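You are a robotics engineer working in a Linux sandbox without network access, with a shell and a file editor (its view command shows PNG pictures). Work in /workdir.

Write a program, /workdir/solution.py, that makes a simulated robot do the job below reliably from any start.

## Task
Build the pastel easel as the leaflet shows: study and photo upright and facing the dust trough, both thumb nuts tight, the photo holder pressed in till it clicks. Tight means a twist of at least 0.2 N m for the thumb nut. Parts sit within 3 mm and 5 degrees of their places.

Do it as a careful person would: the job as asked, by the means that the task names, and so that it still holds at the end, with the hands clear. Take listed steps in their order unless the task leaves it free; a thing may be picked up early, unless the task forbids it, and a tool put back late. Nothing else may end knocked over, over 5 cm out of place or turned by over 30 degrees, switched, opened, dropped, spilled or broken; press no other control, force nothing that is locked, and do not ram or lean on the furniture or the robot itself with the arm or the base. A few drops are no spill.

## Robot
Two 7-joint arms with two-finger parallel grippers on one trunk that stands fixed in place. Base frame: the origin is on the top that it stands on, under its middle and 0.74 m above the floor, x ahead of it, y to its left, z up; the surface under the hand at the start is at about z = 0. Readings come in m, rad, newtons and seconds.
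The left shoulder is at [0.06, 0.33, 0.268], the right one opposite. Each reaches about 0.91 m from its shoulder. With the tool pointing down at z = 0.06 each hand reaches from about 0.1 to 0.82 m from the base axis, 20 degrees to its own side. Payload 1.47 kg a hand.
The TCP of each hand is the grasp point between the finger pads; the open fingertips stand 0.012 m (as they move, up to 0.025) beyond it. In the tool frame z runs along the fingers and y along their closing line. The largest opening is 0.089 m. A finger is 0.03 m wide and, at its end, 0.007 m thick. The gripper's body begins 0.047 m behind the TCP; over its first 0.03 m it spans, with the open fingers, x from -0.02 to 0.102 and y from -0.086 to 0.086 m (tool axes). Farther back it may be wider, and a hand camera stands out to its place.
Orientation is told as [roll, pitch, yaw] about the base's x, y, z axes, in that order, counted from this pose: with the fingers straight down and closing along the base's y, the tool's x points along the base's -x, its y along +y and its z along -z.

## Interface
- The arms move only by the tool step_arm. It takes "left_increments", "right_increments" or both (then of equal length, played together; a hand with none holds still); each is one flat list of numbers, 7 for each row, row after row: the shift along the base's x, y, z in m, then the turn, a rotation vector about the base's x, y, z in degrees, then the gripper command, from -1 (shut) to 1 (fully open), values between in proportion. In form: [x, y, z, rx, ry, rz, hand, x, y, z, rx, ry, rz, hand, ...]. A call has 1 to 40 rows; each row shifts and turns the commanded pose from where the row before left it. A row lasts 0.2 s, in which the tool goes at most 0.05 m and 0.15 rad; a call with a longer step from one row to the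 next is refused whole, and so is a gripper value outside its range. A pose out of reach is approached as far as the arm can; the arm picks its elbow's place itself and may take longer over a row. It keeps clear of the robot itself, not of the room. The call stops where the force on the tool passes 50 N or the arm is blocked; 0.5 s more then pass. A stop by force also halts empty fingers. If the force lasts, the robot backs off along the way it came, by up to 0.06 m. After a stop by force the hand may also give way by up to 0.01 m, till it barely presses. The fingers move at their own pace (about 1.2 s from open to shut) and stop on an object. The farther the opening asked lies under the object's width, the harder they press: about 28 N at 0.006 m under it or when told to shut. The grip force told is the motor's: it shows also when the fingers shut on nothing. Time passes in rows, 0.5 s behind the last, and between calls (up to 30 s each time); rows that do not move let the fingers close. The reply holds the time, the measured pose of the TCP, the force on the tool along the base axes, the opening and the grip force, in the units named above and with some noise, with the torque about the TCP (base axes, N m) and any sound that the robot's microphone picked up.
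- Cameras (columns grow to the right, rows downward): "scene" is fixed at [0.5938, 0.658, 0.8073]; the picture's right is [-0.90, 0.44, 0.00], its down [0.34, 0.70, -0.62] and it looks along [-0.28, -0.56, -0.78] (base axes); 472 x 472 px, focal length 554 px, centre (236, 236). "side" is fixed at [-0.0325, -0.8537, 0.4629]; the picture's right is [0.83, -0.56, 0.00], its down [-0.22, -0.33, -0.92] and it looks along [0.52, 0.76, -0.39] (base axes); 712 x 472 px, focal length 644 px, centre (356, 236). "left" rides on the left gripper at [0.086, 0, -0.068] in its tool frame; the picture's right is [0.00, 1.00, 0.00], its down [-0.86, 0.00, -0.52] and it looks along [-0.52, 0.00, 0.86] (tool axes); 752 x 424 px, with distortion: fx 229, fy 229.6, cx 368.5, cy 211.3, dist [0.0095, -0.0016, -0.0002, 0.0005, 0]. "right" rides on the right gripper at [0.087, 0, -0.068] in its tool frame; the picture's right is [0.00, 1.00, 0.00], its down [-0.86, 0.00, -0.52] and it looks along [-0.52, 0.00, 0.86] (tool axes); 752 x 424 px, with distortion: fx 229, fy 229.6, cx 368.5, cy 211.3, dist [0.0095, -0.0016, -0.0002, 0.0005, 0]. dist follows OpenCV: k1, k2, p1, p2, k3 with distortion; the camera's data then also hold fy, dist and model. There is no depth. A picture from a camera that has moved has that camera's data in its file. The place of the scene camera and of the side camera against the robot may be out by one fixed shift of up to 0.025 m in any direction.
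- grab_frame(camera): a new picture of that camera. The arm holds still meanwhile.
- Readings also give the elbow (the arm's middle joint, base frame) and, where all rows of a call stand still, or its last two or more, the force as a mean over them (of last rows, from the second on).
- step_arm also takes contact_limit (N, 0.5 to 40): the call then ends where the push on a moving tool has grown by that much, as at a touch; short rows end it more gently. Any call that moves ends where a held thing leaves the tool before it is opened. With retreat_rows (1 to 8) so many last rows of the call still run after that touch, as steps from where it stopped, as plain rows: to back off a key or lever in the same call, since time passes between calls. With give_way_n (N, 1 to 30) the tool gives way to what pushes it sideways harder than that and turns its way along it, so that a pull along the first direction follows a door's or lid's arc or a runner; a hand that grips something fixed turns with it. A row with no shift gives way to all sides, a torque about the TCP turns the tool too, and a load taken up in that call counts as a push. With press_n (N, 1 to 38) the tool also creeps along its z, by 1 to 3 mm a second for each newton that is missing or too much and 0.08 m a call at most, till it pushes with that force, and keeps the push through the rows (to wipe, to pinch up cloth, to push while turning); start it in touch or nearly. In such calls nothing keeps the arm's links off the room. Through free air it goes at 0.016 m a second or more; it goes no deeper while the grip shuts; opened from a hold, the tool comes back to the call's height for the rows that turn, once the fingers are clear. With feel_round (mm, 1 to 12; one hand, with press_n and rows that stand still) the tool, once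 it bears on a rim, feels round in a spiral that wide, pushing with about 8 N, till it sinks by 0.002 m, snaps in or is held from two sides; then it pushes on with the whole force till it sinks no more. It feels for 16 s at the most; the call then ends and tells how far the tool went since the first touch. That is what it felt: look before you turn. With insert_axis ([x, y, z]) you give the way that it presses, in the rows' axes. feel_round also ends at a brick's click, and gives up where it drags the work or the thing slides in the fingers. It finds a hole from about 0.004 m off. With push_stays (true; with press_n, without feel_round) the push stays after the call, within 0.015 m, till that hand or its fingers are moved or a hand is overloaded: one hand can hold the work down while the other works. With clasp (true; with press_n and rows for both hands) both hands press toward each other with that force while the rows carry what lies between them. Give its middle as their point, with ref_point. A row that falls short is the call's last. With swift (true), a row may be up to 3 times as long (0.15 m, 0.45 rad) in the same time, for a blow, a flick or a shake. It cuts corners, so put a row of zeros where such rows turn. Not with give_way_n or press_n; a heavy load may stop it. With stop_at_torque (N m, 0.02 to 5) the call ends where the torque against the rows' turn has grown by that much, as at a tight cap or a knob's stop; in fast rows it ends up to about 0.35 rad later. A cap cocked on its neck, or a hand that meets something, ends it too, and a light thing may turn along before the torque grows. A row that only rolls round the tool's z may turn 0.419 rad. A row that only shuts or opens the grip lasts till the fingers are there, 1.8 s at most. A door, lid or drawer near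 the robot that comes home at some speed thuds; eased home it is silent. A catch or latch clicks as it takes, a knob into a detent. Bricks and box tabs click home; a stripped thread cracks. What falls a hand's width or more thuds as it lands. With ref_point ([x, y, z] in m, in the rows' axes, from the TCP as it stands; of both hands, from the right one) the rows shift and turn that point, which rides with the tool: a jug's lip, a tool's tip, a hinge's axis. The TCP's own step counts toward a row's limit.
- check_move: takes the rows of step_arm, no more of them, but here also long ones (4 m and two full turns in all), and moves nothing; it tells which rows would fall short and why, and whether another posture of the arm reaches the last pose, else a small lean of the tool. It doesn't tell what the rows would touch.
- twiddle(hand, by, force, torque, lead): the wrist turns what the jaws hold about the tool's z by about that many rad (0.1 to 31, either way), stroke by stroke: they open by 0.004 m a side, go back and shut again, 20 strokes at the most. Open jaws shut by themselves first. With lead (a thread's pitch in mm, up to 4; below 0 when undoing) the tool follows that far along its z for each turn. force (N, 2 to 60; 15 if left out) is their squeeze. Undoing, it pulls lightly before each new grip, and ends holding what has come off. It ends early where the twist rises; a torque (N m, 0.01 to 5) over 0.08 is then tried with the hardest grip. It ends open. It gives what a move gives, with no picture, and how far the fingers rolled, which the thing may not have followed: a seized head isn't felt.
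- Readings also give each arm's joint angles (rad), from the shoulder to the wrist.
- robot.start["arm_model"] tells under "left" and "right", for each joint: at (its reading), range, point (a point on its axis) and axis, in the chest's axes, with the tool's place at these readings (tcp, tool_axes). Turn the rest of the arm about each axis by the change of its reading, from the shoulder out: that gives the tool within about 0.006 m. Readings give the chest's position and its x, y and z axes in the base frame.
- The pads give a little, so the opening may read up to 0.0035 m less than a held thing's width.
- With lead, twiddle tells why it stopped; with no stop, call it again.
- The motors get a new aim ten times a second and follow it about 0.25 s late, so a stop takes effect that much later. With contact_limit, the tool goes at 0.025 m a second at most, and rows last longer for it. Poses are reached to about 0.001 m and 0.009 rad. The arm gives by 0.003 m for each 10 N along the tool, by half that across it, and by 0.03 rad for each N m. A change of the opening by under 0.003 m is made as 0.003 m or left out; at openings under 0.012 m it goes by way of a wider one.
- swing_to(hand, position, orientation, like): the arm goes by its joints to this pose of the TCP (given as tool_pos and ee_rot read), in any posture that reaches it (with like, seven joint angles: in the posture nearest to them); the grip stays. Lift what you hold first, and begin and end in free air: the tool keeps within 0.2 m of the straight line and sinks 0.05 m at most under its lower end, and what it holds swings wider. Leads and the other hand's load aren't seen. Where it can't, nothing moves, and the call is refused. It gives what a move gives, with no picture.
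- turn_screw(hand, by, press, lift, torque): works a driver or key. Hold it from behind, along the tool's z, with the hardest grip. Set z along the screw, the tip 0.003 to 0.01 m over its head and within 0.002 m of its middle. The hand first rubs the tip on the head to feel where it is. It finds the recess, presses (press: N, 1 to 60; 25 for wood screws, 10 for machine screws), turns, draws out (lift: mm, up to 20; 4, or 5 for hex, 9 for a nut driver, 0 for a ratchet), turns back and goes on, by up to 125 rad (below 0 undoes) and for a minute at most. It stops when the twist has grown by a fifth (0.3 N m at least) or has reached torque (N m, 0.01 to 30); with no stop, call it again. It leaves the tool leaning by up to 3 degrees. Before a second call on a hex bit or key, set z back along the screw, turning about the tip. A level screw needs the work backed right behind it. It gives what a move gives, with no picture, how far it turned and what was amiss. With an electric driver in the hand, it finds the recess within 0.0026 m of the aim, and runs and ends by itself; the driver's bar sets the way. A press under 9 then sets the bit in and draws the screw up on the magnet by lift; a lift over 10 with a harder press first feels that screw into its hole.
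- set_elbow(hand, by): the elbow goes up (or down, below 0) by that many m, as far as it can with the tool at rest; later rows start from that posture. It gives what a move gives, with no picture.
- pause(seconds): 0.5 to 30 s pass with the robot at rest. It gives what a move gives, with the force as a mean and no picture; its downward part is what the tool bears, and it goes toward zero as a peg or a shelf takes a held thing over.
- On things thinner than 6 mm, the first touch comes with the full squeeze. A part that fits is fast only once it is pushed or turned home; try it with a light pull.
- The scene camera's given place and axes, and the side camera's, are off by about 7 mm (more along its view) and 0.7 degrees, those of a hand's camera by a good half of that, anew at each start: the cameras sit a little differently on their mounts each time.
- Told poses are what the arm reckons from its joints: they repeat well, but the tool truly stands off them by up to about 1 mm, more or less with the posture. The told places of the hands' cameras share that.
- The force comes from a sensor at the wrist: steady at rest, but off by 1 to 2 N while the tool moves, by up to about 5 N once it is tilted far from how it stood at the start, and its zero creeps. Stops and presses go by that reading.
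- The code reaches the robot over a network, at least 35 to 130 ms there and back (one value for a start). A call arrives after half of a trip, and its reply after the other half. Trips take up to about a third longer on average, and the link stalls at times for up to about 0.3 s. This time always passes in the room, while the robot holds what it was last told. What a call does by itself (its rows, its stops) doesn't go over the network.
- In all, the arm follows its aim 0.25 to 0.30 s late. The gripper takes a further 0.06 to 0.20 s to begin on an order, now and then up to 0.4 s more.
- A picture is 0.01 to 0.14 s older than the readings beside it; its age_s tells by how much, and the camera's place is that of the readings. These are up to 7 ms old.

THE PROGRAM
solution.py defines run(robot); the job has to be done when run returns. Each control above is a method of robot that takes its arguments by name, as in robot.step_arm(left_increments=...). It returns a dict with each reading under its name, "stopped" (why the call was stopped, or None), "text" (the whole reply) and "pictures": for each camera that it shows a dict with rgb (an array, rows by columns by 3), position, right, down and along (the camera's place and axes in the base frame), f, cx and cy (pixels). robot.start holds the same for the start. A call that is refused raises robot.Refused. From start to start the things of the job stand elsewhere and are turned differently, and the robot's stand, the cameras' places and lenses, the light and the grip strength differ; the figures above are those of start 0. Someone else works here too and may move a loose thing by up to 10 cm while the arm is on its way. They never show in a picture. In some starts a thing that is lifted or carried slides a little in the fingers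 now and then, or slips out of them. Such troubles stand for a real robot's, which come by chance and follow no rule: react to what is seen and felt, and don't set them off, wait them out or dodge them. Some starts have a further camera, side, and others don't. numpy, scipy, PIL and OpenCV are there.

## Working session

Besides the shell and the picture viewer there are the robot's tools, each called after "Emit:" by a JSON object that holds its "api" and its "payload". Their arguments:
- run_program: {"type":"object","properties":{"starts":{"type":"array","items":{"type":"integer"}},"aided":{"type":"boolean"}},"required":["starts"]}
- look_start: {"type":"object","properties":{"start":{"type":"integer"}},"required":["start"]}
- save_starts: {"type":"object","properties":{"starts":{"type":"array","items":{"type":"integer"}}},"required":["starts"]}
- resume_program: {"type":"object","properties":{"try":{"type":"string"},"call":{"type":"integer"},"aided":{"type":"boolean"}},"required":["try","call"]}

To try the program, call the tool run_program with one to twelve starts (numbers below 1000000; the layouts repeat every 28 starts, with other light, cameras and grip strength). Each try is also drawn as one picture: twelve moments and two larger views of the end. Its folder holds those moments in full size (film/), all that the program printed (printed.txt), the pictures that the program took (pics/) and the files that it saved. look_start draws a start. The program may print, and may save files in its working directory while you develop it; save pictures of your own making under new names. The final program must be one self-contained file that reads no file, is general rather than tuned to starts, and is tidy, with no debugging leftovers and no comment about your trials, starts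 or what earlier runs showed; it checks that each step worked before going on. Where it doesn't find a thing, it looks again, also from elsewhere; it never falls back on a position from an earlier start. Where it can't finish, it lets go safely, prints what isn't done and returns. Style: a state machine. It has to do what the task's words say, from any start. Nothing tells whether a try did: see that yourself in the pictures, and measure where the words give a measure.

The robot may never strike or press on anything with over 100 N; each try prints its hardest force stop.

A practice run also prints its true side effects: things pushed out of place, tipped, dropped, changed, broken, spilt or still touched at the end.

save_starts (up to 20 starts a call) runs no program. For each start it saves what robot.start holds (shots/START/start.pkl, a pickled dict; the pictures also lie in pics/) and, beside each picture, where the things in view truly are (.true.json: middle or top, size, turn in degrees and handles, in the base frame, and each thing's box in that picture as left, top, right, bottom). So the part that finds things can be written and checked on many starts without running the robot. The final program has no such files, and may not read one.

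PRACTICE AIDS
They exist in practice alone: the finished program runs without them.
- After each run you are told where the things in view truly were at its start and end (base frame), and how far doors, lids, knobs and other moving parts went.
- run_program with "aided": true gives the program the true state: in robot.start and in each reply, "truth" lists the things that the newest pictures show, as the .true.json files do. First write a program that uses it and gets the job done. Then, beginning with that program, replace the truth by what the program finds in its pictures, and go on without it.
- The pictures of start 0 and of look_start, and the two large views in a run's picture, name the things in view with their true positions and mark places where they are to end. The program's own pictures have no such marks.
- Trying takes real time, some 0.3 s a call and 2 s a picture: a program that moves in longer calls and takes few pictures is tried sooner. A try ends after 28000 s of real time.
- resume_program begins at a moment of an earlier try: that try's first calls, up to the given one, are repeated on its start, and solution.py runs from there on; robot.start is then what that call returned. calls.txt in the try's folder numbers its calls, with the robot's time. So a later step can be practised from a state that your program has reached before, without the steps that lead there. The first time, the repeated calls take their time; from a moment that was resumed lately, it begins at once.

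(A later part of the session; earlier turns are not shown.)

```bash
cd /workdir && sed -n 330,790p final.py
```

```text
        return grain(self.soft)

    def pixels(self, q):
        """Pixels of points given in the camera's frame."""
        xy = np.clip(q[..., :2] / np.maximum(q[..., 2:], 1e-3), -2.2, 2.2)
        x, y = xy[..., 0], xy[..., 1]
        k1, k2, p1, p2, k3 = self.dist
        r2 = x * x + y * y
        s = 1 + r2 * (k1 + r2 * (k2 + r2 * k3))
        bent = np.stack([x * s + 2 * p1 * x * y + p2 * (r2 + 2 * x * x),
                         y * s + p1 * (r2 + 2 * y * y) + 2 * p2 * x * y], -1)
        return bent * self.focal + self.centre

    def project(self, points):
        return self.pixels(apply(inv(self.camera), points))

    def shows(self, points, others=()):
        """Which points lie in the picture and are hidden neither by the fingers nor by the others."""
        camera = self.camera
        q = apply(inv(camera), points)
        uv = self.pixels(q)
        height, width = self.rgb.shape[:2]
        ok = (q[:, 2] > 0.02) & (uv > 4).all(1) & (uv[:, 0] < width - 5) & (uv[:, 1] < height - 5)
        screens = [(o.shape, o.world(self), 0.5 * MM) for o in others] + [(finger_shape(round(self.gap / MM)), self.tool, 0.0)]
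        for shape, where, grow in screens:
            if ok.any():
                back = inv(where)
                ok[ok] = ~shape.hides(apply(back, points[ok]), apply(back, camera[:3, 3]), grow)
        return ok

    def sample(self, uv, image=None):
        uv = np.asarray(uv, np.float32)
        flat = uv.reshape(-1, uv.shape[-2], 2)
        image = self.soft if image is None else image
        out = cv2.remap(image, flat, None, cv2.INTER_LINEAR, borderMode=cv2.BORDER_REPLICATE)
        return out.reshape(uv.shape[:-1] + image.shape[2:])


class Freedom:
    """How far something may lie off its supposed pose (mm and degrees, on the axes of the frame about),
    and how far it was found to."""

    def __init__(self, spread, about=np.eye(4)):
        self.spread = np.array(spread, float) * ([MM] * 3 + [DEG] * 3)
        self.about = about
        self.offset = np.zeros(6)


class Body:
    """A shape at a supposed pose: in the base frame or, for a thing in the hand, in the tool's frame.
    Bodies that share a freedom move as one; a body with none stays where it is."""

    def __init__(self, shape, where, *freedoms, held=False):
        self.shape, self.prior, self.freedoms, self.held = shape, where, freedoms, held
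        self.tally = np.zeros((1, 2))

    @property
    def support(self):
        """The share of its visible edges that the last fit found."""
        return self.tally[:, 0].sum() / max(self.tally[:, 1].sum(), 1)

    @property
    def seen(self):
        """Whether the last fit found it."""
        return self.support > CLEAR_SUPPORT.get(self.shape, 0.5) and self.tally[:, 1].sum() > 8

    @property
    def evidence(self):
        """For each view of the last fit: how much speaks for the body or, below zero, against it."""
        return self.tally[:, 0] - LEAST_SUPPORT * self.tally[:, 1]

    @property
    def pose(self):
        where = self.prior
        for freedom in self.freedoms:
            where = freedom.about @ twist(freedom.offset) @ inv(freedom.about) @ where
        return rigid(where)

    def world(self, view):
        return view.tool @ self.pose if self.held else self.pose


def gone(*bodies):
    """Whether the last view of their last fit shows that some bodies are not there."""
    found, visible = sum(body.tally[-1] for body in bodies)
    return found < 0.7 * CLEAR_SUPPORT.get(bodies[0].shape, 0.5) * (visible - 8)


def loose(shape, where, spread, *shared):
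    """A body that may shift and turn about its middle, on axes that are set upright."""
    return Body(shape, where, Freedom(spread, level(where @ shift(*shape.middle))), *shared)


def visible_edges(body, view, others):
    """The body's edge samples that the view shows well: points (own frame), normals in the picture,
    and which way the picture must darken along the normal (0 where it may go either way)."""
    where, camera = body.world(view), view.camera
    eye = apply(inv(where), camera[:3, 3])
    rows = body.shape.outline(eye)
    rows = rows[~body.shape.hides(rows[:, 0], eye, -0.02 * MM)]
    rows = rows[view.shows(apply(where, rows[:, 0]), [o for o in others if o is not body])]
    to_camera = inv(camera) @ where
    points = rows[:, 0]
    uv = view.pixels(apply(to_camera, points))
    ways = view.pixels(apply(to_camera, points[:, None] + rows[:, 1:] * [[MM], [1], [1], [MM]])) - uv[:, None]
    normal = unit(ways[:, 0, ::-1] * [1, -1])
    across = (ways[:, 1:] * normal[:, None]).sum(-1)
    keep = np.linalg.norm(ways[:, 0], axis=1) > 0.12
    for face, other in ((2, 3), (3, 2)):
        seen = ((eye - points) * rows[:, other]).sum(1) < 0
        keep &= ~(seen & (np.abs(across[:, face - 2]) < 1.6) & (np.abs(across[:, face - 2]) > 0.4))
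    return points[keep], normal[keep], np.sign(across[keep, 2])


def edge_profiles(view, uv, normal, dark, reach):
    """How strongly the colour changes across each sample, in half pixels along its normal: as it is, and
    against the brightness there."""
    steps = np.arange(-2 * reach - 2, 2 * reach + 3) * 0.5
    tangent = normal[:, ::-1] * [1, -1]
    colours = sum(view.sample(uv[:, None] + side * tangent[:, None] + steps[:, None] * normal[:, None])
                  for side in (-0.8, 0, 0.8)) / 3
    change = colours[:, 2:] - colours[:, :-2]
    light = change.mean(-1)
    strength = np.sqrt(light ** 2 + 3 * change.var(-1))
    strength = np.where(light * dark[:, None] > 0, 0.3 * strength, strength)
    return strength, strength / (colours[:, 1:-1].mean(-1) + 15)


def find_edges(view, uv, normal, dark, reach):
    """For each sample: how far along its normal the picture's edge lies (pixels), and how clear it is."""
    strength, contrast = edge_profiles(view, uv, normal, dark, reach)
    left, mid, right = strength[:, :-2], strength[:, 1:-1], strength[:, 2:]
    steps = np.arange(-2 * reach, 2 * reach + 1) * 0.5
    clear = contrast[:, 1:-1] ** 2 / (contrast[:, 1:-1] ** 2 + 0.035 ** 2) * ((mid >= left) & (mid > right))
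    best = (clear * contrast[:, 1:-1] ** 0.25 * np.exp(-0.5 * (steps / (0.7 * reach)) ** 2)).argmax(1)
    at = np.arange(len(uv)), best
    fine = 0.5 * (left[at] - right[at]) / np.minimum(left[at] - 2 * mid[at] + right[at], -1e-6)
    return steps[best] + 0.5 * np.clip(fine, -0.5, 0.5), clear[at]


def fit(bodies, views, others=(), reaches=(5, 4, 3, 2, 2, 2), calibrate=False):
    """Moves the bodies (and, to calibrate, the cameras' mounts) till their edges lie on those of the
    pictures. Each body is left with a tally, view by view, of its edges that were found and that were visible."""
    free = list({id(f): f for b in bodies for f in b.freedoms}.values())
    if calibrate:
        free += list({id(v.mount): v.mount for v in views}.values())
    column = {id(f): 6 * i for i, f in enumerate(free)}
    slack = np.zeros((len(views), 3))
    spread = np.concatenate([f.spread for f in free] + [np.full(slack.size, ARM_ERROR if len(views) > 1 else 1e-6)])
    scene = list(bodies) + list(others)
    for step, reach in enumerate(reaches):
        if step % 3 == 0:
            samples = [(b, k, visible_edges(b, v, scene)) for b in bodies for k, v in enumerate(views)]
        normal_matrix = np.diag(spread ** -2.0)
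        gradient = -np.concatenate([f.offset for f in free] + [slack.ravel()]) / spread ** 2
        for body in bodies:
            body.tally = np.zeros((len(views), 2))
        for body, k, (points, normal, dark) in samples:
            view = views[k]
            if len(points) < 3:
                continue
            camera = view.camera
            world = apply(body.world(view), points)
            q = apply(inv(camera), world + (0 if body.held else slack[k]))
            miss, clear = find_edges(view, view.pixels(q), normal, dark, reach)
            body.tally[k] = (clear * np.exp(-0.5 * (miss / 0.9) ** 2)).sum(), len(points)
            n = normal * view.focal
            by_camera = np.column_stack([n, -(n * q[:, :2]).sum(1) / q[:, 2]]) / q[:, 2:]
            by_world = by_camera @ camera[:3, :3].T
            rows = np.zeros((len(points), len(spread)))
            for freedom in body.freedoms:
                about = view.tool @ freedom.about if body.held else freedom.about
                by_own = by_world @ about[:3, :3]
                arm = apply(inv(about), world) - freedom.offset[:3]
                rows[:, column[id(freedom)]:][:, :6] = np.hstack([by_own, np.cross(arm, by_own)])
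            if calibrate:
                rows[:, column[id(view.mount)]:][:, :6] = -np.hstack([by_camera, np.cross(q, by_camera)])
            if not body.held:
                rows[:, 6 * len(free) + 3 * k:][:, :3] = by_world
            weight = clear / (1 + (miss / (0.25 * reach)) ** 2) / EDGE_ERROR ** 2
            normal_matrix += rows.T @ (rows * weight[:, None])
            gradient += rows.T @ (weight * miss)
        change = np.linalg.solve(normal_matrix, gradient)
        for f in free:
            f.offset = f.offset + change[column[id(f)]:][:6]
        slack += change[6 * len(free):].reshape(-1, 3)


def doubled(normal):
    return np.stack([normal[..., 0] ** 2 - normal[..., 1] ** 2, 2 * normal[..., 0] * normal[..., 1]], -1)


def scan(body, view, poses, others=()):
    """How well the picture's edges suit a body at each of many poses near its own; the edges that run
    along the picture's rows count as much as those along its columns."""
    points, normal, _ = visible_edges(body, view, others)
    if len(points) < 3:
        return np.zeros(len(poses))
    across = np.abs(normal[:, 1]) > 0.7
    weight = 0.5 / np.maximum(np.where(across, across.sum(), (~across).sum()), 4)
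    to_camera = inv(view.camera) @ (view.tool @ poses if body.held else poses)
    uv = view.pixels(points @ to_camera[:, :3, :3].transpose(0, 2, 1) + to_camera[:, None, :3, 3])
    grain = np.concatenate([view.sample(part, view.grain) for part in np.array_split(uv, 1 + len(uv) // 20000)])
    return (grain * doubled(normal)).sum(-1) @ weight


def slides(about, across, down, turns):
    """All the ways to shift (mm) and turn (degrees) in the x-z plane of a frame: as numbers and as poses."""
    amounts = np.stack(np.meshgrid(across, down, turns), -1).reshape(-1, 3)
    moves = np.tile(np.eye(4), (len(amounts), 1, 1))
    moves[:, :3, :3] = Rotation.from_rotvec(amounts[:, 2:] * Y * DEG).as_matrix()
    moves[:, (0, 2), 3] = amounts[:, :2] * MM
    return amounts, about @ moves @ inv(about)


# ---------------------------------------------------------------- seeing: finding shapes on the table

WORKPLACE = np.array([(0.04, -0.72), (0.66, 0.72)])
TALLEST = 0.28
LIGHT_WOOD, DARK_WOOD, BLUE_GREY = (0.08, -0.1, 0.15), (0.08, 0.07, -0.35), (-0.21, 0.31, 0.1)
TONES = {BASE: LIGHT_WOOD, LEDGE: LIGHT_WOOD, FORK: LIGHT_WOOD, RAIL: DARK_WOOD, POST: DARK_WOOD, STAND: BLUE_GREY,
         REST: BLUE_GREY, TROUGH: (-0.17, 0.23, 0.7), STICK: (0.5, 0.2, -0.2), HOLDER: (-0.17, 0.25, -0.8), NUT: (0.1, -0.75, -0.1)}


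def tone(rgb):
    """Colours as logarithms: of red to green, of blue to green, and of the brightness."""
    rgb = np.maximum(rgb, 2)
    return np.log(np.stack([rgb[..., 0] / rgb[..., 1], rgb[..., 2] / rgb[..., 1], rgb.mean(-1)], -1))


def likeness(shape, tones):
    """How well tones, taken against the table's, suit a shape's colour: from 0 to 1."""
    own = np.array(TONES.get(shape, (0, 0, 0)), np.float32)
    spread = np.float32([0.04, 0.05, 0.3] + 0.2 * np.abs(own) if shape in TONES else [np.inf] * 3)
    return np.exp(-0.5 * (((tones - own) / spread) ** 2).sum(-1))


def lattice(corners, pitch, height):
    """The middles of the squares that tile a level rectangle, as rows (x) and columns (y) of points."""
    x, y = (lo + pitch * (np.arange(round((hi - lo) / pitch)) + 0.5) for lo, hi in np.transpose(corners))
    return np.stack(np.broadcast_arrays(x[:, None], y, height), -1)


def table_tones(views):
    """The tone in which each camera shows the table."""
    points, colours = lattice([(0.12, -0.55), (0.52, 0.55)], 0.008, 0.0).reshape(-1, 3), {}
    for view in views:
        colours.setdefault(view.mount, []).append(view.sample(view.project(points)[None])[0][view.shows(points)])
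    return {mount: tone(np.median(np.concatenate(seen), 0)) for mount, seen in colours.items()}


def lying(shape, attitude, floor):
    """The pose of a shape that rests, turned by an attitude, on a floor; its middle is over the origin."""
    x, y, _ = apply(attitude, shape.middle)
    return shift(-x, -y, floor - apply(attitude, shape.coarse)[:, 2].min()) @ attitude


def stencil(shape, where, pitch):
    """A picture of a lying shape from above, with its upper edges in two channels and its face in a third,
    and the height of those edges."""
    half = int(shape.radius / pitch) + 2
    eye = apply(inv(where), 5 * Z)
    rows = shape.outline(eye)
    points, along = apply(where, rows[:, 0]), rows[:, 1] @ where[:3, :3].T
    keep = (np.abs(along[:, 2]) < 0.5) & (points[:, 2] > apply(where, shape.middle)[2] - MM)
    keep &= ~shape.hides(rows[:, 0], eye, -0.02 * MM)
    picture = np.zeros((2 * half + 1, 2 * half + 1, 3), np.float32)
    np.add.at(picture[..., :2], tuple((points[keep, :2].T / pitch).round().astype(int) + half), -doubled(along[keep]) / keep.sum())
    ground = lattice(np.outer((-1, 1), (1, 1)) * (half + 0.5) * pitch, pitch, -MM).reshape(-1, 3)
    face = shape.hides(apply(inv(where), ground), eye, -MM).reshape(picture.shape[:2])
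    picture[..., 2] = face / face.sum()
    return picture, np.median(points[keep, 2])


class Chart:
    """A stretch of the table as seen from above, pieced together from pictures, without what known bodies hide."""

    def __init__(self, views, known, tables, corners=WORKPLACE, pitch=2.5 * MM):
        self.views, self.known, self.tables, self.pitch = views, known, tables, pitch
        size = np.ceil((corners[1] - corners[0]) / (4 * pitch)) * 4 * pitch
        self.corners = np.array([corners[0], corners[0] + size])
        self.layers = {}

    def layer(self, height):
        """The grain and the tones of whatever lies at a height."""
        step = round(height / (2 * self.pitch))
        if step not in self.layers:
            points = lattice(self.corners, 4 * self.pitch, 2 * self.pitch * step)
            total, weights = 0, 1e-3
            for view in self.views:
                near = (0.4 / np.linalg.norm(points - view.camera[:3, 3], axis=-1)) ** 6
                shown = view.shows(points.reshape(-1, 3), self.known).reshape(near.shape)
                maps = cv2.resize(np.dstack([view.project(points), near * shown]).astype(np.float32), None, fx=4, fy=4)
                colours = view.sample(maps[..., :2])
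                seen = np.dstack([grain(colours) * np.float32([-1, 1]), tone(colours) - self.tables[view.mount]])
                total, weights = total + seen * maps[..., 2:], weights + maps[..., 2:]
            self.layers[step] = np.float32(total / weights)
        return self.layers[step]

    def vacant(self, height):
        """Where none of the known bodies is at a height."""
        points = lattice(self.corners, 2 * self.pitch, height)
        free = np.ones(points.shape[:2], np.float32)
        for body in self.known:
            free *= ~inside(apply(inv(body.pose), points), body.shape.hull)
        return cv2.resize(free, None, fx=2, fy=2)

    def matches(self, shape, where):
        """Likely places and headings for a shape that lies as at where, each with its score."""
        picture, height = stencil(shape, where, self.pitch)
        layer, free = self.layer(height), self.vacant(apply(where, shape.middle)[2])
        maps = layer[..., 0].copy(), layer[..., 1].copy(), likeness(shape, layer[..., 2:]) * free
        soft = cv2.GaussianBlur(picture, (0, 0), 2)
        halves = 1 if np.abs(soft - soft[::-1, ::-1]).sum() < 0.08 * np.abs(soft).sum() else 2
        for yaw in np.linspace(0, halves * math.pi, halves * 2 * max(6, round(0.55 * shape.radius / self.pitch)), endpoint=False):
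            spin = cv2.getRotationMatrix2D((len(picture) // 2,) * 2, yaw / DEG, 1)
            turned = cv2.warpAffine(picture, spin, picture.shape[:2]) @ np.float32(turn(Z, -2 * yaw)[:3, :3])
            a, b, colour = (cv2.filter2D(m, -1, turned[..., k], borderType=cv2.BORDER_CONSTANT) for k, m in enumerate(maps))
            scores = (a + b) * (0.03 + colour)
            for _ in range(2):
                i, j = np.unravel_index(scores.argmax(), scores.shape)
                yield scores[i, j], shift(*self.corners[0] + np.array([i + 0.5, j + 0.5]) * self.pitch) @ turn(Z, yaw) @ where
                cv2.circle(scores, (int(j), int(i)), 10, -1, -1)

    def candidates(self, shape, lyings, count=3):
        """The best few places for a shape that differ from each other."""
        matches = sorted((match for where in lyings for match in self.matches(shape, where)), key=lambda match: -match[0])
        best = []
        for score, place in matches:
            distinct = all(apart(place, other)[0] > 0.012 or apart(place, other)[1] > 25 * DEG for other in best)
            if distinct and len(best) < count and score >= 0.5 * matches[0][0]:
                best.append(place)
        return best or [matches[0][1]]


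def nearest_views(views, point, count=6):
    """The views that show a point from closest by."""
    return sorted(views, key=lambda view: norm(view.camera[:3, 3] - point) + 1 - view.shows(point[None])[0])[:count]


def best_fit(groups, views, known, reaches=(4, 4, 3, 3, 2, 2)):
    """Fits each of some rival groups of named bodies to the views, and returns the one that most speaks for."""
    for group in groups:
        first = next(iter(group.values()))
        fit(list(group.values()), nearest_views(views, apply(first.prior, first.shape.middle)), known, reaches)
    return max(groups, key=lambda group: sum(body.evidence.sum() for body in group.values()))


def see_through(view, table, known):
    """For each pixel: whether it shows the bare table, and whether one of the known bodies."""
    off = tone(cv2.GaussianBlur(view.rgb, (0, 0), 1.5)) - table
    bare = np.uint8((np.hypot(off[..., 0], off[..., 1]) < 0.15) & (np.abs(off[..., 2] + 0.2) < 0.9))
    screened = np.zeros_like(bare)
    for body in known:
        for box in body.shape.hull:
            corners = apply(inv(view.camera) @ body.pose, wire(box + [[-5 * MM], [5 * MM]], 1.0))
            if corners[:, 2].min() > 0.05:
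                cv2.fillConvexPoly(screened, cv2.convexHull(view.pixels(corners).round().astype(np.int32)), 1)
    _, labels, stats, _ = cv2.connectedComponentsWithStats(cv2.morphologyEx(bare | screened, cv2.MORPH_OPEN, np.ones((5, 5))))
    return np.dstack([bare * (1 - screened) * (stats[labels, cv2.CC_STAT_AREA] > 4000), screened])


def clutter_heights(views, known, tables, ground):
    """For points on the table's plane: how high unknown things may stand there, and whether the table is bare.
    Space that the table or a known body is seen through is free, and so is the space high over bare table."""
    heights = np.arange(0, TALLEST, 0.02)[:, None, None]
    points = ground + heights[..., None] * Z
    through, looks = np.zeros(points.shape[:-1] + (2,)), np.zeros(ground.shape[:-1])
    for view in views:
        uv = np.float32(view.project(points)).reshape(-1, ground.shape[1], 2)
        seen = cv2.remap(see_through(view, tables[view.mount], known), uv, None, cv2.INTER_NEAREST).reshape(through.shape)
        through += seen * ((points - view.camera[:3, 3]) @ view.camera[:3, 2:3] > 0.02)
        looks += view.shows(ground.reshape(-1, 3)).reshape(looks.shape)
    bare = (through[0, ..., 0] + 1.5) / (np.maximum(looks - through[0, ..., 1], 0) + 1.5)
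    solid = ~through.any(-1) & np.where(heights < TALLEST / 2, minimum_filter(bare, 5) < 0.8, bare < 0.6)
    before_robot = ground[:, 0, 0] > 0.19
    on_table = np.percentile(bare[before_robot & (ground[:, 0, 0] < 0.5)], 75, axis=0) > 0.8
    solid &= before_robot[:, None] & minimum_filter(on_table, 11)
    return maximum_filter((solid * (heights + 0.01)).max(0), 3), (bare > 0.8) & (looks > 2) & on_table


# ---------------------------------------------------------------- the arms

ELBOW, FOREARM, WRIST = 3, 4, 5
EASY_POSTURE = [0.0, -0.44, 0.0, 1.82, 0.0, 1.76, 0.0]


class Setback(Exception):
    """A step did not go as it should."""


class NoWay(Setback):
    """An arm cannot get to where it is wanted."""


class Lost(Setback):
    """A thing is not where it was thought to be."""


def hand_pose(position, yaw, lean=(0, 0, 0)):
    """A tool pose: fingers down, turned by yaw, then leant by a rotation vector."""
    return shift(*position) @ turn(lean, 1) @ turn(Z, yaw) @ DOWN


class Chain:
    """An arm's joints, to foresee its posture along a way."""

    def __init__(self, model, chest):
        self.zero, self.limits = np.array(model['at']), np.array(model['range'])
        self.points = apply(chest, model['point'])
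        self.axes = unit(np.array(model['axis']) @ chest[:3, :3].T)
        self.tool = chest @ pose(Rotation.from_matrix(np.array(model['tool_axes']).T).as_matrix(), model['tcp'])
        self.shoulder = self.points[0]

    def forward(self, joints):
        """The tool's pose, and a point and the axis of each joint."""
        rot, pos = np.eye(3), np.zeros(3)
        points, axes = np.empty((7, 3)), np.empty((7, 3))
        for k, (point, axis, angle) in enumerate(zip(self.points, self.axes, joints - self.zero)):
            points[k], axes[k] = rot @ point + pos, rot @ axis
            rot = rot @ cv2.Rodrigues(axis * angle)[0]
            pos = points[k] - rot @ point
        return pose(rot, pos) @ self.tool, points, axes

    def follow(self, joints, way):
        """The joint angles at each pose of a way, moving them as little as may be; None if out of reach."""
        out = []
        for goal in way:
            for _ in range(12):
                tool, points, axes = self.forward(joints)
                miss = np.concatenate([goal[:3, 3] - tool[:3, 3], cv2.Rodrigues(goal[:3, :3] @ tool[:3, :3].T)[0][:, 0]])
                if norm(miss[:3]) < 2 * MM and norm(miss[3:]) < 0.01:
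                    break
                jacobian = np.vstack([np.cross(axes, tool[:3, 3] - points).T, axes.T])
                for _ in range(2):
                    change = jacobian.T @ np.linalg.solve(jacobian @ jacobian.T + 1e-4 * np.eye(6), miss)
                    if joints[ELBOW] < self.limits[ELBOW, 1] or change[ELBOW] < 0:
                        break
                    jacobian[:, ELBOW] = 0
                joints = joints + change * min(1.0, 0.4 / np.abs(change).max())
                joints[ELBOW] = min(joints[ELBOW], self.limits[ELBOW, 1])
            else:
                return None
            if self.leeway(joints) < 0:
                return None
            out.append(joints)
        return out

    def leeway(self, joints):
        """The least angle left to a joint's end; the elbow may fold up fully."""
        left = np.minimum(joints - self.limits[:, 0], self.limits[:, 1] - joints)
        left[ELBOW] = joints[ELBOW] - self.limits[ELBOW, 0] - 0.2
        return float(left.min())

    def forearm(self, joints):
        """Middles of the balls that hold the wrist and the forearm."""
        _, points, axes = self.forward(joints)
        return points[4] + np.arange(7)[:, None] * 0.05 * axes[4] * np.sign((points[3] - points[4]) @ axes[4])

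    def cramp(self, joints):
        """A cost for a posture near the joints' ends, or with the wrist bent backward or close to the shoulder."""
```

```bash
cd /workdir && sed -n 790,1345p final.py
```

```text
        """A cost for a posture near the joints' ends, or with the wrist bent backward or close to the shoulder."""
        wrist = self.forearm(joints)[0] - self.shoulder
        return (3 * max(0, 1 - self.leeway(joints) / 0.5) + max(0, 0.14 - norm(wrist[:2])) / 0.015
                + 1.5 * max(0, -joints[WRIST]))

    def polar(self, tool):
        """A pose as bearing and distance from the shoulder, height, yaw and lean."""
        x, y, _ = tool[:3, 3] - self.shoulder
        lean = unit(np.cross(-Z, tool[:3, 2])) * math.acos(np.clip(-tool[2, 2], -1, 1))
        yaw = heading(turn(lean, -1) @ tool @ DOWN)
        return np.array([math.atan2(y, x), math.hypot(x, y), tool[2, 3], yaw, lean[0], lean[1]])

    def arcs(self, start, goal):
        """Ways round the shoulder from start to goal: the wrist turns the short way or the long way,
        and evenly or while the hand bows out from the trunk."""
        a, b = self.polar(start), self.polar(goal)
        short = wrap(b[3] - b[0] - a[3] + a[0])
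        for bow, wrist in itertools.product((0, 0.12), (short, short - math.copysign(2 * math.pi, short))):
            b[3] = a[3] + b[0] - a[0] + wrist
            d = np.abs(b - a)
            count = 1 + int(max(math.hypot(d[0] * max(a[1], b[1]), d[1]) / 0.03, (d[3] + norm(d[4:])) / 0.14))
            arc = [hand_pose((self.shoulder[0] + r * math.cos(bearing), self.shoulder[1] + r * math.sin(bearing), z),
                             yaw, (lx, ly, 0)) for bearing, r, z, yaw, lx, ly in np.linspace(a, b, count + 1)]
            out = np.arange(0, bow, 0.03)
            yield [shift(x) @ start for x in out] + [shift(bow) @ p for p in arc] + [shift(x) @ goal for x in out[::-1]]


class Arm:
    """One arm with its hand and camera."""

    def __init__(self, rig, side):
        self.rig, self.side = rig, side
        self.sign = 1 if side == 'left' else -1
        start = rig.reading
        chest = pose(np.array(start['chest axes']).T, start['chest position'])
        self.chain = Chain(rig.robot.start['arm_model'][side], chest)
        picture = start['pictures'][side]
        axes = Rotation.from_matrix(np.array([picture['right'], picture['down'], picture['along']]).T).as_matrix()
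        self.eye = inv(self.pose) @ pose(axes, picture['position'])
        self.mount = Freedom((5, 5, 5, 0.6, 0.6, 0.6))
        self.grip = 1.0
        self.load = None
        self.aim = self.pose

    def read(self, name):
        return np.array(self.rig.reading[f'{self.side}_{name}'], float)

    @property
    def pose(self):
        return pose(Rotation.from_euler('xyz', self.read('ee_rot')).as_matrix(), self.read('tool_pos')) @ DOWN

    @property
    def gap(self):
        return float(self.read('finger_gap'))

    @property
    def joints(self):
        return self.read('joint angles')

    @property
    def force(self):
        return self.read('ft_force')

    def rows(self, way, pace, still):
        """The rows of step_arm that lead along a way of poses, at pace m a row at most."""
        rows, here = [], self.aim
        for goal in way:
            distance, angle = apart(goal, here)
            count = max(1, math.ceil(max(distance / pace, angle / 0.145) - 1e-6))
            step = np.concatenate([goal[:3, 3] - here[:3, 3], rotvec(goal @ inv(here)) / DEG]) / count
            rows += [[*map(float, step), self.grip]] * count
            here = goal
        return rows + [[0.0] * 6 + [self.grip]] * still

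    def move(self, *way, pace=0.045, still=1, **options):
        """Goes along a way; returns why it was stopped, or None. The rows count from the commanded pose,
        which the readings scatter about, so it is kept as the aim."""
        rows, start, stopped = self.rows(way, pace, still), self.aim, None
        for k in range(0, len(rows), 40):
            flat = [x for row in rows[k:k + 40] for x in row]
            stopped = stopped or self.rig.call('step_arm', **{f'{self.side}_increments': flat}, **options)['stopped']
        self.aim = (start, *way)[-1]
        if stopped:
            line = unit(self.aim[:3, 3] - start[:3, 3])
            self.aim = pose(self.aim[:3, :3], start[:3, 3] + line * ((self.pose[:3, 3] - start[:3, 3]) @ line))
            self.aim = self.aim if self.near(self.aim, 2 * MM) else self.pose
        elif self.near(self.aim, 2 * MM):
            self.aim = between(self.aim, self.pose, 0.15)
        if self.load and self.grip == -1 and not self.holds():
            raise Setback(f'the {self.load.name} has left the fingers')
        return stopped

    def go(self, *way, **options):
        """A move that has to get through; an arm that lags gets time, and then one correction."""
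        stopped = self.move(*way, **options)
        if not stopped and not self.near(way[-1], 3 * MM):
            self.move(still=4)
            self.aim = self.pose
            stopped = self.move(way[-1], **options)
        if stopped or not self.near(way[-1], 4 * MM):
            self.aim = self.pose
            raise Setback(stopped or 'the arm fell short')

    def try_to(self, goal, **options):
        """Goes as far toward a pose as the arm gets."""
        self.move(goal, still=2, **options)
        if not self.near(goal, 3 * MM):
            self.aim = self.pose

    def near(self, goal, tolerance):
        distance, angle = apart(goal, self.pose)
        return distance < tolerance and angle < 10 * tolerance

    def holds(self):
        return bool(self.load) and self.gap > self.load.width - max(1.2 * MM, 0.2 * self.load.width)

    def raise_elbow(self):
        """Long turns of the wrist let the elbow sink sideways; this sets it up again."""
        if abs(self.joints[FOREARM]) > 0.3:
            self.rig.call('set_elbow', hand=self.side, by=0.3)
            self.aim = self.pose

    def swing(self, goal):
        """Goes by the joints to a pose, in the easy posture."""
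        angles = Rotation.from_matrix((goal @ DOWN)[:3, :3]).as_euler('xyz')
        self.rig.call('swing_to', hand=self.side, position=goal[:3, 3].tolist(), orientation=angles.tolist(), like=EASY_POSTURE)
        self.aim = self.pose

    def can_follow(self, way):
        """Asks the robot whether it can go along a way."""
        picks = np.unique(np.linspace(0, len(way) - 1, min(len(way), 40)).round().astype(int))
        rows, here = [], self.aim
        for goal in (way[k] for k in picks):
            rows += [*map(float, goal[:3, 3] - here[:3, 3]), *map(float, rotvec(goal @ inv(here)) / DEG), self.grip]
            here = goal
        return 'fall short' not in self.rig.robot.check_move(**{f'{self.side}_increments': rows})['text']

    def set_gap(self, gap):
        self.grip = float(np.clip(2 * gap / FULL_GAP - 1, -1, 1))
        self.move()

    def look(self):
        picture = self.rig.robot.grab_frame(camera=self.side)['pictures'][self.side]
        return View(picture, self.pose, self.gap, self.eye, self.mount)


class Rig:
    """The robot, with its latest reading."""

    def __init__(self, robot):
        self.robot, self.reading = robot, robot.start
        self.clicked = False
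        self.left, self.right = Arm(self, 'left'), Arm(self, 'right')
        self.arms = self.left, self.right

    def call(self, name, **arguments):
        self.reading = getattr(self.robot, name)(**arguments)
        self.clicked |= bool(re.search(r'heard.*(snap|click)', self.reading['text']))
        return self.reading

    def other(self, arm):
        return self.right if arm is self.left else self.left


# ---------------------------------------------------------------- what stands where

SHAPES = {'base': BASE, 'stand': STAND, 'rest': REST, 'post 1': POST, 'post 2': POST, 'ledge': LEDGE, 'study': STUDY,
          'rail': RAIL, 'nut 1': NUT, 'nut 2': NUT, 'holder': HOLDER, 'photo': PHOTO, 'trough': TROUGH,
          'fork 1': FORK, 'fork 2': FORK, 'stick': STICK}
IN_STAND = {'post 1': at(-75, 5, 6), 'post 2': at(-15, 5, 6, 180), 'study': at(0, 74, 6), 'photo': at(58, 26, 14),
            'nut 1': at(30, -65, 26), 'nut 2': at(80, -65, 26), 'fork 1': at(-75, -60, 10), 'fork 2': at(-25, -60, 10)}
BATTENS = ('stick', 'trough', 'rail', 'ledge')
UPRIGHT, ON_SIDE, ON_END, UPSIDE_DOWN = np.eye(4), turn(X, 90 * DEG), turn(Y, 90 * DEG), turn(X, 180 * DEG)
ATTITUDES = {POST: [ON_SIDE, ON_END], FORK: [ON_SIDE, ON_END, UPRIGHT],
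             HOLDER: [ON_SIDE, ON_END, UPRIGHT, UPSIDE_DOWN], NUT: [UPRIGHT, UPSIDE_DOWN], STUDY: [], PHOTO: []}
TRUNK = Shape([block((-120, 52), 104, (0, 110)), block((-120, 25), 70, (110, 800))], seen=False)
COLUMN = Shape([block(128, 76, (0, 20)), block(76, 128, (0, 20)), block(104, 104, (0, 330))], seen=False)
FOREARM_RADIUS = 0.055
HOVER = 0.045
CELL, CORNER, CELLS = 0.01, np.array([-0.3, -1.0]), (130, 200)


def cells(points):
    """The cells of the table's grid that points lie over."""
    index = np.clip(((points[..., :2] - CORNER) / CELL).astype(int), 0, np.array(CELLS) - 1)
    return index[..., 0], index[..., 1]


def distance_between(a, where_a, b, where_b, most):
    """The distance between two shapes, or most where it is more than that."""
    b_in_a = inv(where_a) @ where_b
    if norm(apply(b_in_a, b.middle) - a.middle) > a.radius + b.radius + most:
        return most
    for shape, points in ((a, apply(b_in_a, b.wire)), (b, apply(inv(b_in_a), a.coarse))):
        points = points[((points > shape.lo - most) & (points < shape.hi + most)).all(1)]
        if len(points):
            most = min(most, shape.distance(points).min())
    return most


def tipped(shape, where, angle):
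    """A lying shape's pose with one end raised."""
    middle = shift(*apply(where, shape.middle))
    length = where[:3, np.argmax(shape.hi - shape.lo)]
    return middle @ turn(np.cross(Z, length), angle) @ inv(middle) @ where


def settled(shape, where):
    """The pose, over the origin, in which a shape comes to lie flat on the table."""
    up = where[:3, np.abs(where[2, :3]).argmax()]
    return lying(shape, turn(np.cross(up, Z), np.sign(up[2])) @ pose(where[:3, :3]), 0)


def look_alikes(shape, where):
    """Poses that are easily taken for that of a lying shape: end for end, or propped on something low."""
    middle, rise = shift(*apply(where, shape.hull[0].mean(0))), 6.5 * MM
    props = [raised(turn(axis, rise / shape.radius), rise) for axis in itertools.product((-1, 0, 1), (-1, 0, 1), [0])]
    return [middle @ change @ inv(middle) @ where for change in [turn(Z, math.pi)] + props]


def groove_shade(where, views, known):
    """How much darker than the face beside it a post's groove looks; middling if no view shows that face."""
    lines = apply(where, np.stack(np.broadcast_arrays(13, np.c_[[-9, -2, 0, 2, 9]], np.arange(35, 160, 5)), -1) * MM)
    shades = []
    for view in views:
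        if unit(apply(inv(where), view.camera[:3, 3]) - POST.middle)[0] > 0.3:
            light = tone(view.sample(view.project(lines)))[..., 2]
            shades += list((light[[0, 4]].min(0) - light[1:4].min(0))[view.shows(lines[2], known)])
    return np.median(shades) if len(shades) > 8 else 0.35 - 0.03 * where[2, 0]


def flat(shape, where):
    """Whether a shape lies level on the table, or on the battens' rest."""
    lowest = apply(where, shape.coarse)[:, 2].min() / MM
    return np.abs(where[2, :3]).max() > math.cos(0.3 * DEG) and min(abs(lowest), abs(lowest - REST_TOP)) < 0.3


def resting(shape, where):
    """A body that may shift and turn on what it lies flat on; one that does not lie flat may also rise and tilt,
    but for a roll that its shape would not show."""
    tilt = 8 if shape is HOLDER else 2.5
    roll = 0.05 if shape in (TROUGH, STICK) else tilt
    return loose(shape, where, (3, 3, 0.02, 0.01, 0.01, 3) if flat(shape, where) else (3, 3, 3, roll, tilt, 3))


class Scene:
    """Where the kit's things are believed to be, and how high other things stand on the table."""

    def __init__(self, rig):
        self.where, self.tables = {}, {}
        self.riders = {'base': [], 'stand': list(IN_STAND)}
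        self.clutter, self.bare = np.zeros(CELLS), np.ones(CELLS, bool)
        self.robot = [(TRUNK, np.eye(4))] + [(COLUMN, shift(*arm.chain.shoulder[:2])) for arm in rig.arms]

    def bodies(self, but=()):
        return [Body(SHAPES[name], where) for name, where in self.where.items() if name not in but]

    def take(self, name):
        """Takes a part out of the scene, and returns where it was."""
        for riders in self.riders.values():
            if name in riders:
                riders.remove(name)
        return self.where.pop(name, None)

    def assembly(self, name, place, spread, play):
        """The base or the stand at a place with the parts on it, as bodies that move as one,
        each with so much of its play."""
        whole = Freedom(spread, place)
        bodies = {name: Body(SHAPES[name], place, whole)}
        for rider in self.riders[name]:
            where = place @ (IN_STAND[rider] if name == 'stand' else inv(self.where[name]) @ self.where[rider])
            own = (0.4, 0.4, 0.2, 0.6, 0.6, 2) if SHAPES[rider] is POST else (1, 1, 0.5, 0.5, 0.5, 0.7)
            bodies[rider] = Body(SHAPES[rider], where, Freedom(np.array(own) * play, where), whole)
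        return bodies

    def fallen(self, shape, where, floors=('base', 'stand')):
        """Where a shape comes to rest if it falls straight down, on the table or on one of some other floors."""
        points, heights = apply(where, shape.coarse), 0
        for name in floors:
            over = (np.abs(apply(inv(self.where[name]), points)) < SHAPES[name].hi)[:, :2].all(1)
            heights = np.maximum(heights, over * SHAPES[name].hi[2])
        return raised(where, (heights - points[:, 2]).max())

    def find(self, name, views, guesses=(), **window):
        """Looks for a thing in pictures, and returns it as fitted bodies by name: the base and the stand with
        their parts. A part that has been handled may lie on any side, and on the table, the stand or the base."""
        shape, known = SHAPES[name], self.bodies([name, *self.riders.get(name, ())])
        attitudes = ATTITUDES.get(shape, [UPRIGHT])
        floors = [REST_TOP / 2 * (name in BATTENS)] + [STAND_TOP + 2] * bool(guesses and name not in self.riders)
        lyings = [lying(shape, attitude, floor * MM) for attitude in attitudes for floor in floors]
        places = Chart(views, known, self.tables, **window).candidates(shape, lyings, 2 + len(lyings) // 2) if lyings else []
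        if name in self.riders:
            groups = [self.assembly(name, place @ at(0, 0, 0, yaw), (4, 4, 0.02, 0.01, 0.01, 2), 0.1)
                      for place in places for yaw in (0, 180)]
            return best_fit(groups, views, known)
        ends = places[:3] + [look_alikes(shape, place)[0] for place in places[:3] if shape is POST]
        if name in BATTENS:
            places = ([shift(z=side * REST_TOP / 2 * MM) @ place for place in places for side in (-1, 1)]
                      + [tipped(shape, place, pitch * DEG) for place in places for pitch in (0, -5, 5)])
        if guesses and (name in BATTENS or shape is POST):
            places += [self.fallen(shape, tipped(shape, place, pitch * DEG), ()) for place in ends for pitch in (-17, -12, 12, 17)]
        odds = [1.15 if flat(shape, place) else 1 for place in places] + [1.35] * len(guesses)
        groups = [{name: resting(shape, place)} for place in places + list(guesses)]
        best_fit(groups, views, known)
        best = groups[np.argmax([group[name].evidence.sum() * odd for group, odd in zip(groups, odds)])]
        if guesses and lyings and name not in BATTENS and best[name].support < 0.62:
            rivals = [{name: resting(shape, place)} for place in look_alikes(shape, best[name].pose)]
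            best_fit(rivals, views, known)
            best = max([best] + rivals, key=lambda group: group[name].support + 0.07 * (group is best))
        if shape is POST and best[name].pose[2, 2] < 0.9:
            rolled = max((best[name].pose @ at(0, 0, 0, yaw) for yaw in (0, 90, 180, 270)), key=lambda p: groove_shade(p, views, known))
            best = best_fit([{name: resting(shape, rolled)}], views, known)
        return best

    def map_clutter(self, views):
        """Notes how high unknown things stand. Table counts as bare only if nothing ever stood there,
        since the kit's things may hide others."""
        ground = lattice([CORNER, CORNER + CELL * np.array(CELLS)], CELL, 0.0)
        self.clutter, bare = clutter_heights(views, self.bodies(), self.tables, ground)
        self.bare &= bare & (self.skyline()[0] < 2 * MM)

    def solids(self, but=()):
        return [(body.shape, body.prior) for body in self.bodies(but)] + self.robot

    def crowding(self, shape, poses, but=()):
        """A cost for how close a shape comes to other things at these poses; infinite where it touches."""
        gaps = [min(distance_between(shape, p, *solid, 0.02) for p in poses) for solid in self.solids(but)]
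        points = np.concatenate([apply(p, shape.coarse) for p in poses])
        if min(*gaps, points[:, 2].min()) < 0.5 * MM:
            return math.inf
        cost = sum((1 - gap / 0.02) ** 2 for gap in gaps)
        for reach, penalty in ((1, 4.0), (3, 2.0)):
            cost += penalty * bool((points[:, 2] < maximum_filter(self.clutter, reach)[cells(points)]).any())
        return cost

    def forearm_crowding(self, balls):
        gaps = [shape.distance(apply(inv(where), balls)).min() - FOREARM_RADIUS
                for shape, where in self.solids()[:-len(self.robot)]]
        if min(gaps, default=1) < 0:
            return math.inf
        over = (balls[:, 2] - maximum_filter(self.clutter, 9)[cells(balls)]).min() - FOREARM_RADIUS
        return sum(max(0, 1 - gap / 0.03) ** 2 for gap in gaps) + 3.0 * (over < 0.01)

    def skyline(self):
        """The height of the highest thing in and round each cell: without the robot, which keeps its
        hands clear of itself, and with it."""
        heights, layers = self.clutter.copy(), []
        for solids in (self.solids()[:-len(self.robot)], self.robot):
            for shape, where in solids:
                points = apply(where, shape.bulk)
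                np.maximum.at(heights, cells(points), points[:, 2])
            layers.append(maximum_filter(heights, 5))
        return layers

    def free_patches(self, radius, near):
        """Places in easy reach that have bare table round them, those near a point first."""
        room = distance_transform_edt((self.skyline()[1] < 2 * MM) & cv2.medianBlur(np.uint8(self.bare), 5).astype(bool)) * CELL
        places = CORNER + (np.stack(np.indices(CELLS), -1) + 0.5) * CELL
        merit = np.minimum(room - radius, 0.05) - 0.06 * np.linalg.norm(places - near[:2], axis=-1)
        reachable = ((places > (0.22, -0.55)) & (places < (0.5, 0.55))).all(-1)
        merit[(room < radius) | ~reachable] = -1
        while merit.max() > -1:
            patch = places[np.unravel_index(merit.argmax(), CELLS)]
            merit[np.linalg.norm(places - patch, axis=-1) < 0.15] = -1
            yield np.append(patch, 0)


@dataclasses.dataclass
class Load:
    """A part in the hand: its pose in the tool's frame, the opening that holds it, and the pose it was taken in."""
    name: str
    where: np.ndarray
    width: float = 0.0
    taken: np.ndarray = None
    gauged: bool = False


def clear_heights(poses, skyline, load=None):
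    """For each pose of the tool: the height at which the open hand and its load, even if that has slid,
    pass over everything."""
    riders = [hand_shape(89).coarse] + ([apply(load.where, SHAPES[load.name].coarse)] if load else [])
    lacking = []
    for points, heights, margin in zip(riders, skyline, (0.02, HOVER)):
        swept = np.array([apply(p, points) for p in poses])
        lacking.append((np.maximum(heights[cells(swept)], BASE_TOP * MM) + margin - swept[..., 2]).max(1))
    return np.array([p[2, 3] for p in poses]) + np.max(lacking, 0)


def routes(arm, start, joints, goal, skyline, load=None):
    """Ways from start to goal that pass over everything, each with the joint angles at its end."""
    for arc in arm.chain.arcs(start, goal):
        needed = maximum_filter(clear_heights(arc, skyline, load), 3)
        needed = np.minimum(np.maximum.accumulate(needed), np.maximum.accumulate(needed[::-1])[::-1])
        way = [shift(z=max(0, z - p[2, 3])) @ p for p, z in zip(arc, needed)] + [goal]
        postures = arm.chain.follow(joints, way) if needed.max() < 0.55 else None
        if postures:
            yield way, postures[-1]


# ---------------------------------------------------------------- the leaflet's steps

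State = enum.Enum('State', 'SURVEY PLAN APPROACH SEARCH GRASP SET_DOWN AIM PUT_BACK SQUARE GAUGE INSERT SETTLE '
                           'RELEASE TIGHTEN PRESS CHECK RECOVER FINISH END')


@dataclasses.dataclass
class Grip:
    """A way to hold a part: the tool's pose in the part's frame, the openings to hold and to come and go with,
    how far the hand backs along its fingers to leave, and how the part slants as it is set in."""
    tool: np.ndarray
    width: float
    opening: float
    cost: float = 0.0
    back: float = 0.0
    slant: np.ndarray = dataclasses.field(default_factory=lambda: np.eye(4))

    @property
    def slanting(self):
        return self.slant[2, 2] < 1


def pinch(tip, width, yaws, room=7, cost=0.0, leans=(0,)):
    """Grips from above with the fingertips at tip, or higher by what a lean takes; in mm and degrees."""
    return [Grip(at(*tip, yaw) @ at(0, 0, FINGER_HALF * abs(math.sin(lean * DEG))) @ turn(Y, lean * DEG) @ DOWN
                 @ shift(z=-fingertip(width * MM)), width * MM, (width + 2 * room) * MM, cost + abs(lean) / 15)
            for yaw in yaws for lean in leans]


def table_grips(shape, where):
    """Grips across a part that lies flat on the table at where, just to set it down elsewhere; the more
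    they lean, the more the fingertips' lower corner comes under its middle."""
    grips, size, leans = [], (shape.hi - shape.lo) / MM, (0, -6, 6, -20, 20, -40, 40)
    middle = apply(where, shape.middle) / MM
    for (axis, width), side, lean, off in itertools.product(zip(where[:3, :3].T, size), (-90, 90), leans, (0, -7, 7, -14, 14)):
        if abs(axis[2]) < 0.5 and width < 70:
            yaw = math.atan2(axis[1], axis[0]) + side * DEG
            x = off * max(1, size.max() / 60) + FINGER_HALF * np.sign(lean) * (1 - abs(lean) / 45 - math.cos(lean * DEG))
            tip = middle[0] + x * math.cos(yaw), middle[1] + x * math.sin(yaw), max(2.5, 2 * middle[2] - 20)
            grips += pinch(tip, width, [yaw / DEG], 5, (off / 11) ** 2, [lean])
    return [dataclasses.replace(grip, tool=inv(where) @ grip.tool) for grip in grips]


def righting_grips(width, thickness, height, sides, yaws=(180,), cost=0.0):
    """Grips that lean half-way, to take a part that lies on its side and to set it in upright."""
    grips = []
    for side, lean, yaw in itertools.product(sides, (45, 60), yaws):
        out = max(0, FINGER_HALF * math.cos(lean * DEG) + 2 - thickness / 2)
        tip = at(0, 0, 0, side) @ at(0, out, height + (lean - 45) / 4, 90) @ turn(Y, lean * DEG)
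        tool = tip @ at(0, 0, 0, yaw) @ DOWN @ shift(z=-fingertip(width * MM))
        grips.append(Grip(tool, width * MM, (width + 14) * MM, cost + (lean - 45) / 30, back=0.02))
    return grips


def trough_grips():
    """Grips on the trough's front wall; it is set down slanting, so that the hand leans away from the frame."""
    grips = []
    for side, x, lean in itertools.product((0, 180), (0, -25, 25), (11, 15)):
        for grip in pinch((x, -14.5, 9), 3, (0, 180), room=5, cost=abs(x) / 10 + (lean - 11) / 8):
            slant = at(0, -14, 0) @ turn(X, lean * DEG) @ at(0, 16, 0)
            grips.append(dataclasses.replace(grip, tool=at(0, 0, 0, side) @ grip.tool, back=0.19,
                                             slant=at(0, 0, 0, side) @ slant @ at(0, 0, 0, side)))
    return grips


def bridge(where, kind, point):
    """The upright frame midway between a point (mm) of two like parts, facing as the base does."""
    a, b = (apply(where[f'{kind} {k}'], np.array(point) * MM) for k in (1, 2))
    along = (b - a) * np.sign((b - a) @ where['base'][:3, 0])
    return shift(*(a + b) / 2) @ turn(Z, math.atan2(along[1], along[0]))


def either_way(seat):
    return [seat, seat @ at(0, 0, 0, 180)]


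def post_seats(where):
    return [where['base'] @ at(s * POST_X, FRAME_Y, POST_FOOT, 90 + 90 * s) for s in (-1, 1)]


def ledge_seats(where):
    return either_way(bridge(where, 'post', (9.5, 0, 169)) @ at(0, 0, BASE_TOP - POST_TOP))


def study_seats(where):
    return [bridge(where, 'post', (9.5, 0, 169)) @ at(0, 0, BASE_TOP + 28 - POST_TOP)]


def rail_seats(where):
    return either_way(bridge(where, 'post', (0, 0, 196)) @ at(0, 0, POST_TOP - STUD_TOP))


def nut_seats(where):
    return [level(where['rail'] @ at(s * POST_X, 0, RAIL_TOP - POST_TOP)) @ at(0, 0, NUT_TRAVEL, yaw)
            for s in (-1, 1) for yaw in range(0, 360, 45)]


def holder_seats(where):
    return either_way(level(where['rail']) @ at(0, 0, 3))


def photo_seats(where):
    slot = level(where['holder'] @ at(0, 0, 18))
    return [max(either_way(slot), key=lambda seat: seat[:3, 0] @ where['base'][:3, 0])]


def trough_seats(where):
    return either_way(where['base'] @ at(0, TROUGH_Y, 25))


def fork_seats(where):
    return [seat for s in (-1, 1) for seat in either_way(where['base'] @ at(s * FORK_X, FORK_Y, 14))]


def stick_seats(where):
    return either_way(bridge(where, 'fork', (0, 0, 67)))


@dataclasses.dataclass
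class Step:
    """One part to put in: its seats, its grips, how deep it goes in (mm), what follows once it is let go,
    what to do if it slides in the fingers, with how many newtons it is set in, and whether it is always
    gauged by touch, since pictures hardly show a small slide of it."""
    part: str
    seats: object
    grips: list
    depth: float
    then: State = State.CHECK
    if_slid: State = State.GAUGE
    force: float = 2
    gauged: bool = False

    @property
    def push_fit(self):
        return self.then is State.PRESS


POSTS, NUTS, FORKS = ('post 1', 'post 2'), ('nut 1', 'nut 2'), ('fork 1', 'fork 2')
LEANS = (0, -15, 15)
POST_GRIPS = (pinch((0, 0, 131), 28, (0, 180), leans=LEANS) + pinch((0, 0, 131), 26, (90, 270), 5, 1, LEANS)
              + righting_grips(26, 28, 105, (0, 180), cost=3) + righting_grips(28, 26, 105, (90, 270), cost=3))
FORK_GRIPS = (pinch((0, 0, 34), 16, (90, 270), 6, leans=LEANS) + pinch((0, 0, 34), 26, (0, 180), 6, leans=LEANS)
              + righting_grips(16, 26, 48, (0, 180), cost=3) + righting_grips(26, 16, 48, (90, 270), cost=3))
STEPS = [
    *(Step(post, post_seats, POST_GRIPS, 20) for post in POSTS),
    Step('ledge', ledge_seats, pinch((24.5, 0, 7), 22, (0,), 6) + pinch((-24.5, 0, 7), 22, (180,), 6), 149, if_slid=State.PUT_BACK),
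    Step('study', study_seats, pinch((-28, 0, 76), 5, (0,)) + pinch((28, 0, 76), 5, (180,)), 121, if_slid=State.SQUARE),
    Step('rail', rail_seats, pinch((-22, 0, 2.5), 28, (0,), 6) + pinch((22, 0, 2.5), 28, (180,), 6), 27, if_slid=State.PUT_BACK),
    *(Step(nut, nut_seats, pinch((0, 0, 3.5), 26, range(0, 360, 45), 5, leans=LEANS), 6, State.TIGHTEN) for nut in NUTS),
    Step('holder', holder_seats, righting_grips(32, 16, 22, (0, 180), (0, 180)) + pinch((0, 0, 14), 32, (90, 270), cost=1),
         11, State.PRESS, force=14, gauged=True),
    Step('photo', photo_seats, pinch((0, 0, 28), 2, (0, 180)), 15, if_slid=State.SQUARE),
    Step('trough', trough_seats, trough_grips(), 5, if_slid=State.PUT_BACK, gauged=True),
    *(Step(fork, fork_seats, FORK_GRIPS, 16, force=6) for fork in FORKS),
    Step('stick', stick_seats, pinch((0, 0, -8), 12, (0, 180)) + pinch((0, 0, -3.5), 12, (0, 180), cost=2), 11,
         if_slid=State.PUT_BACK),
]
```

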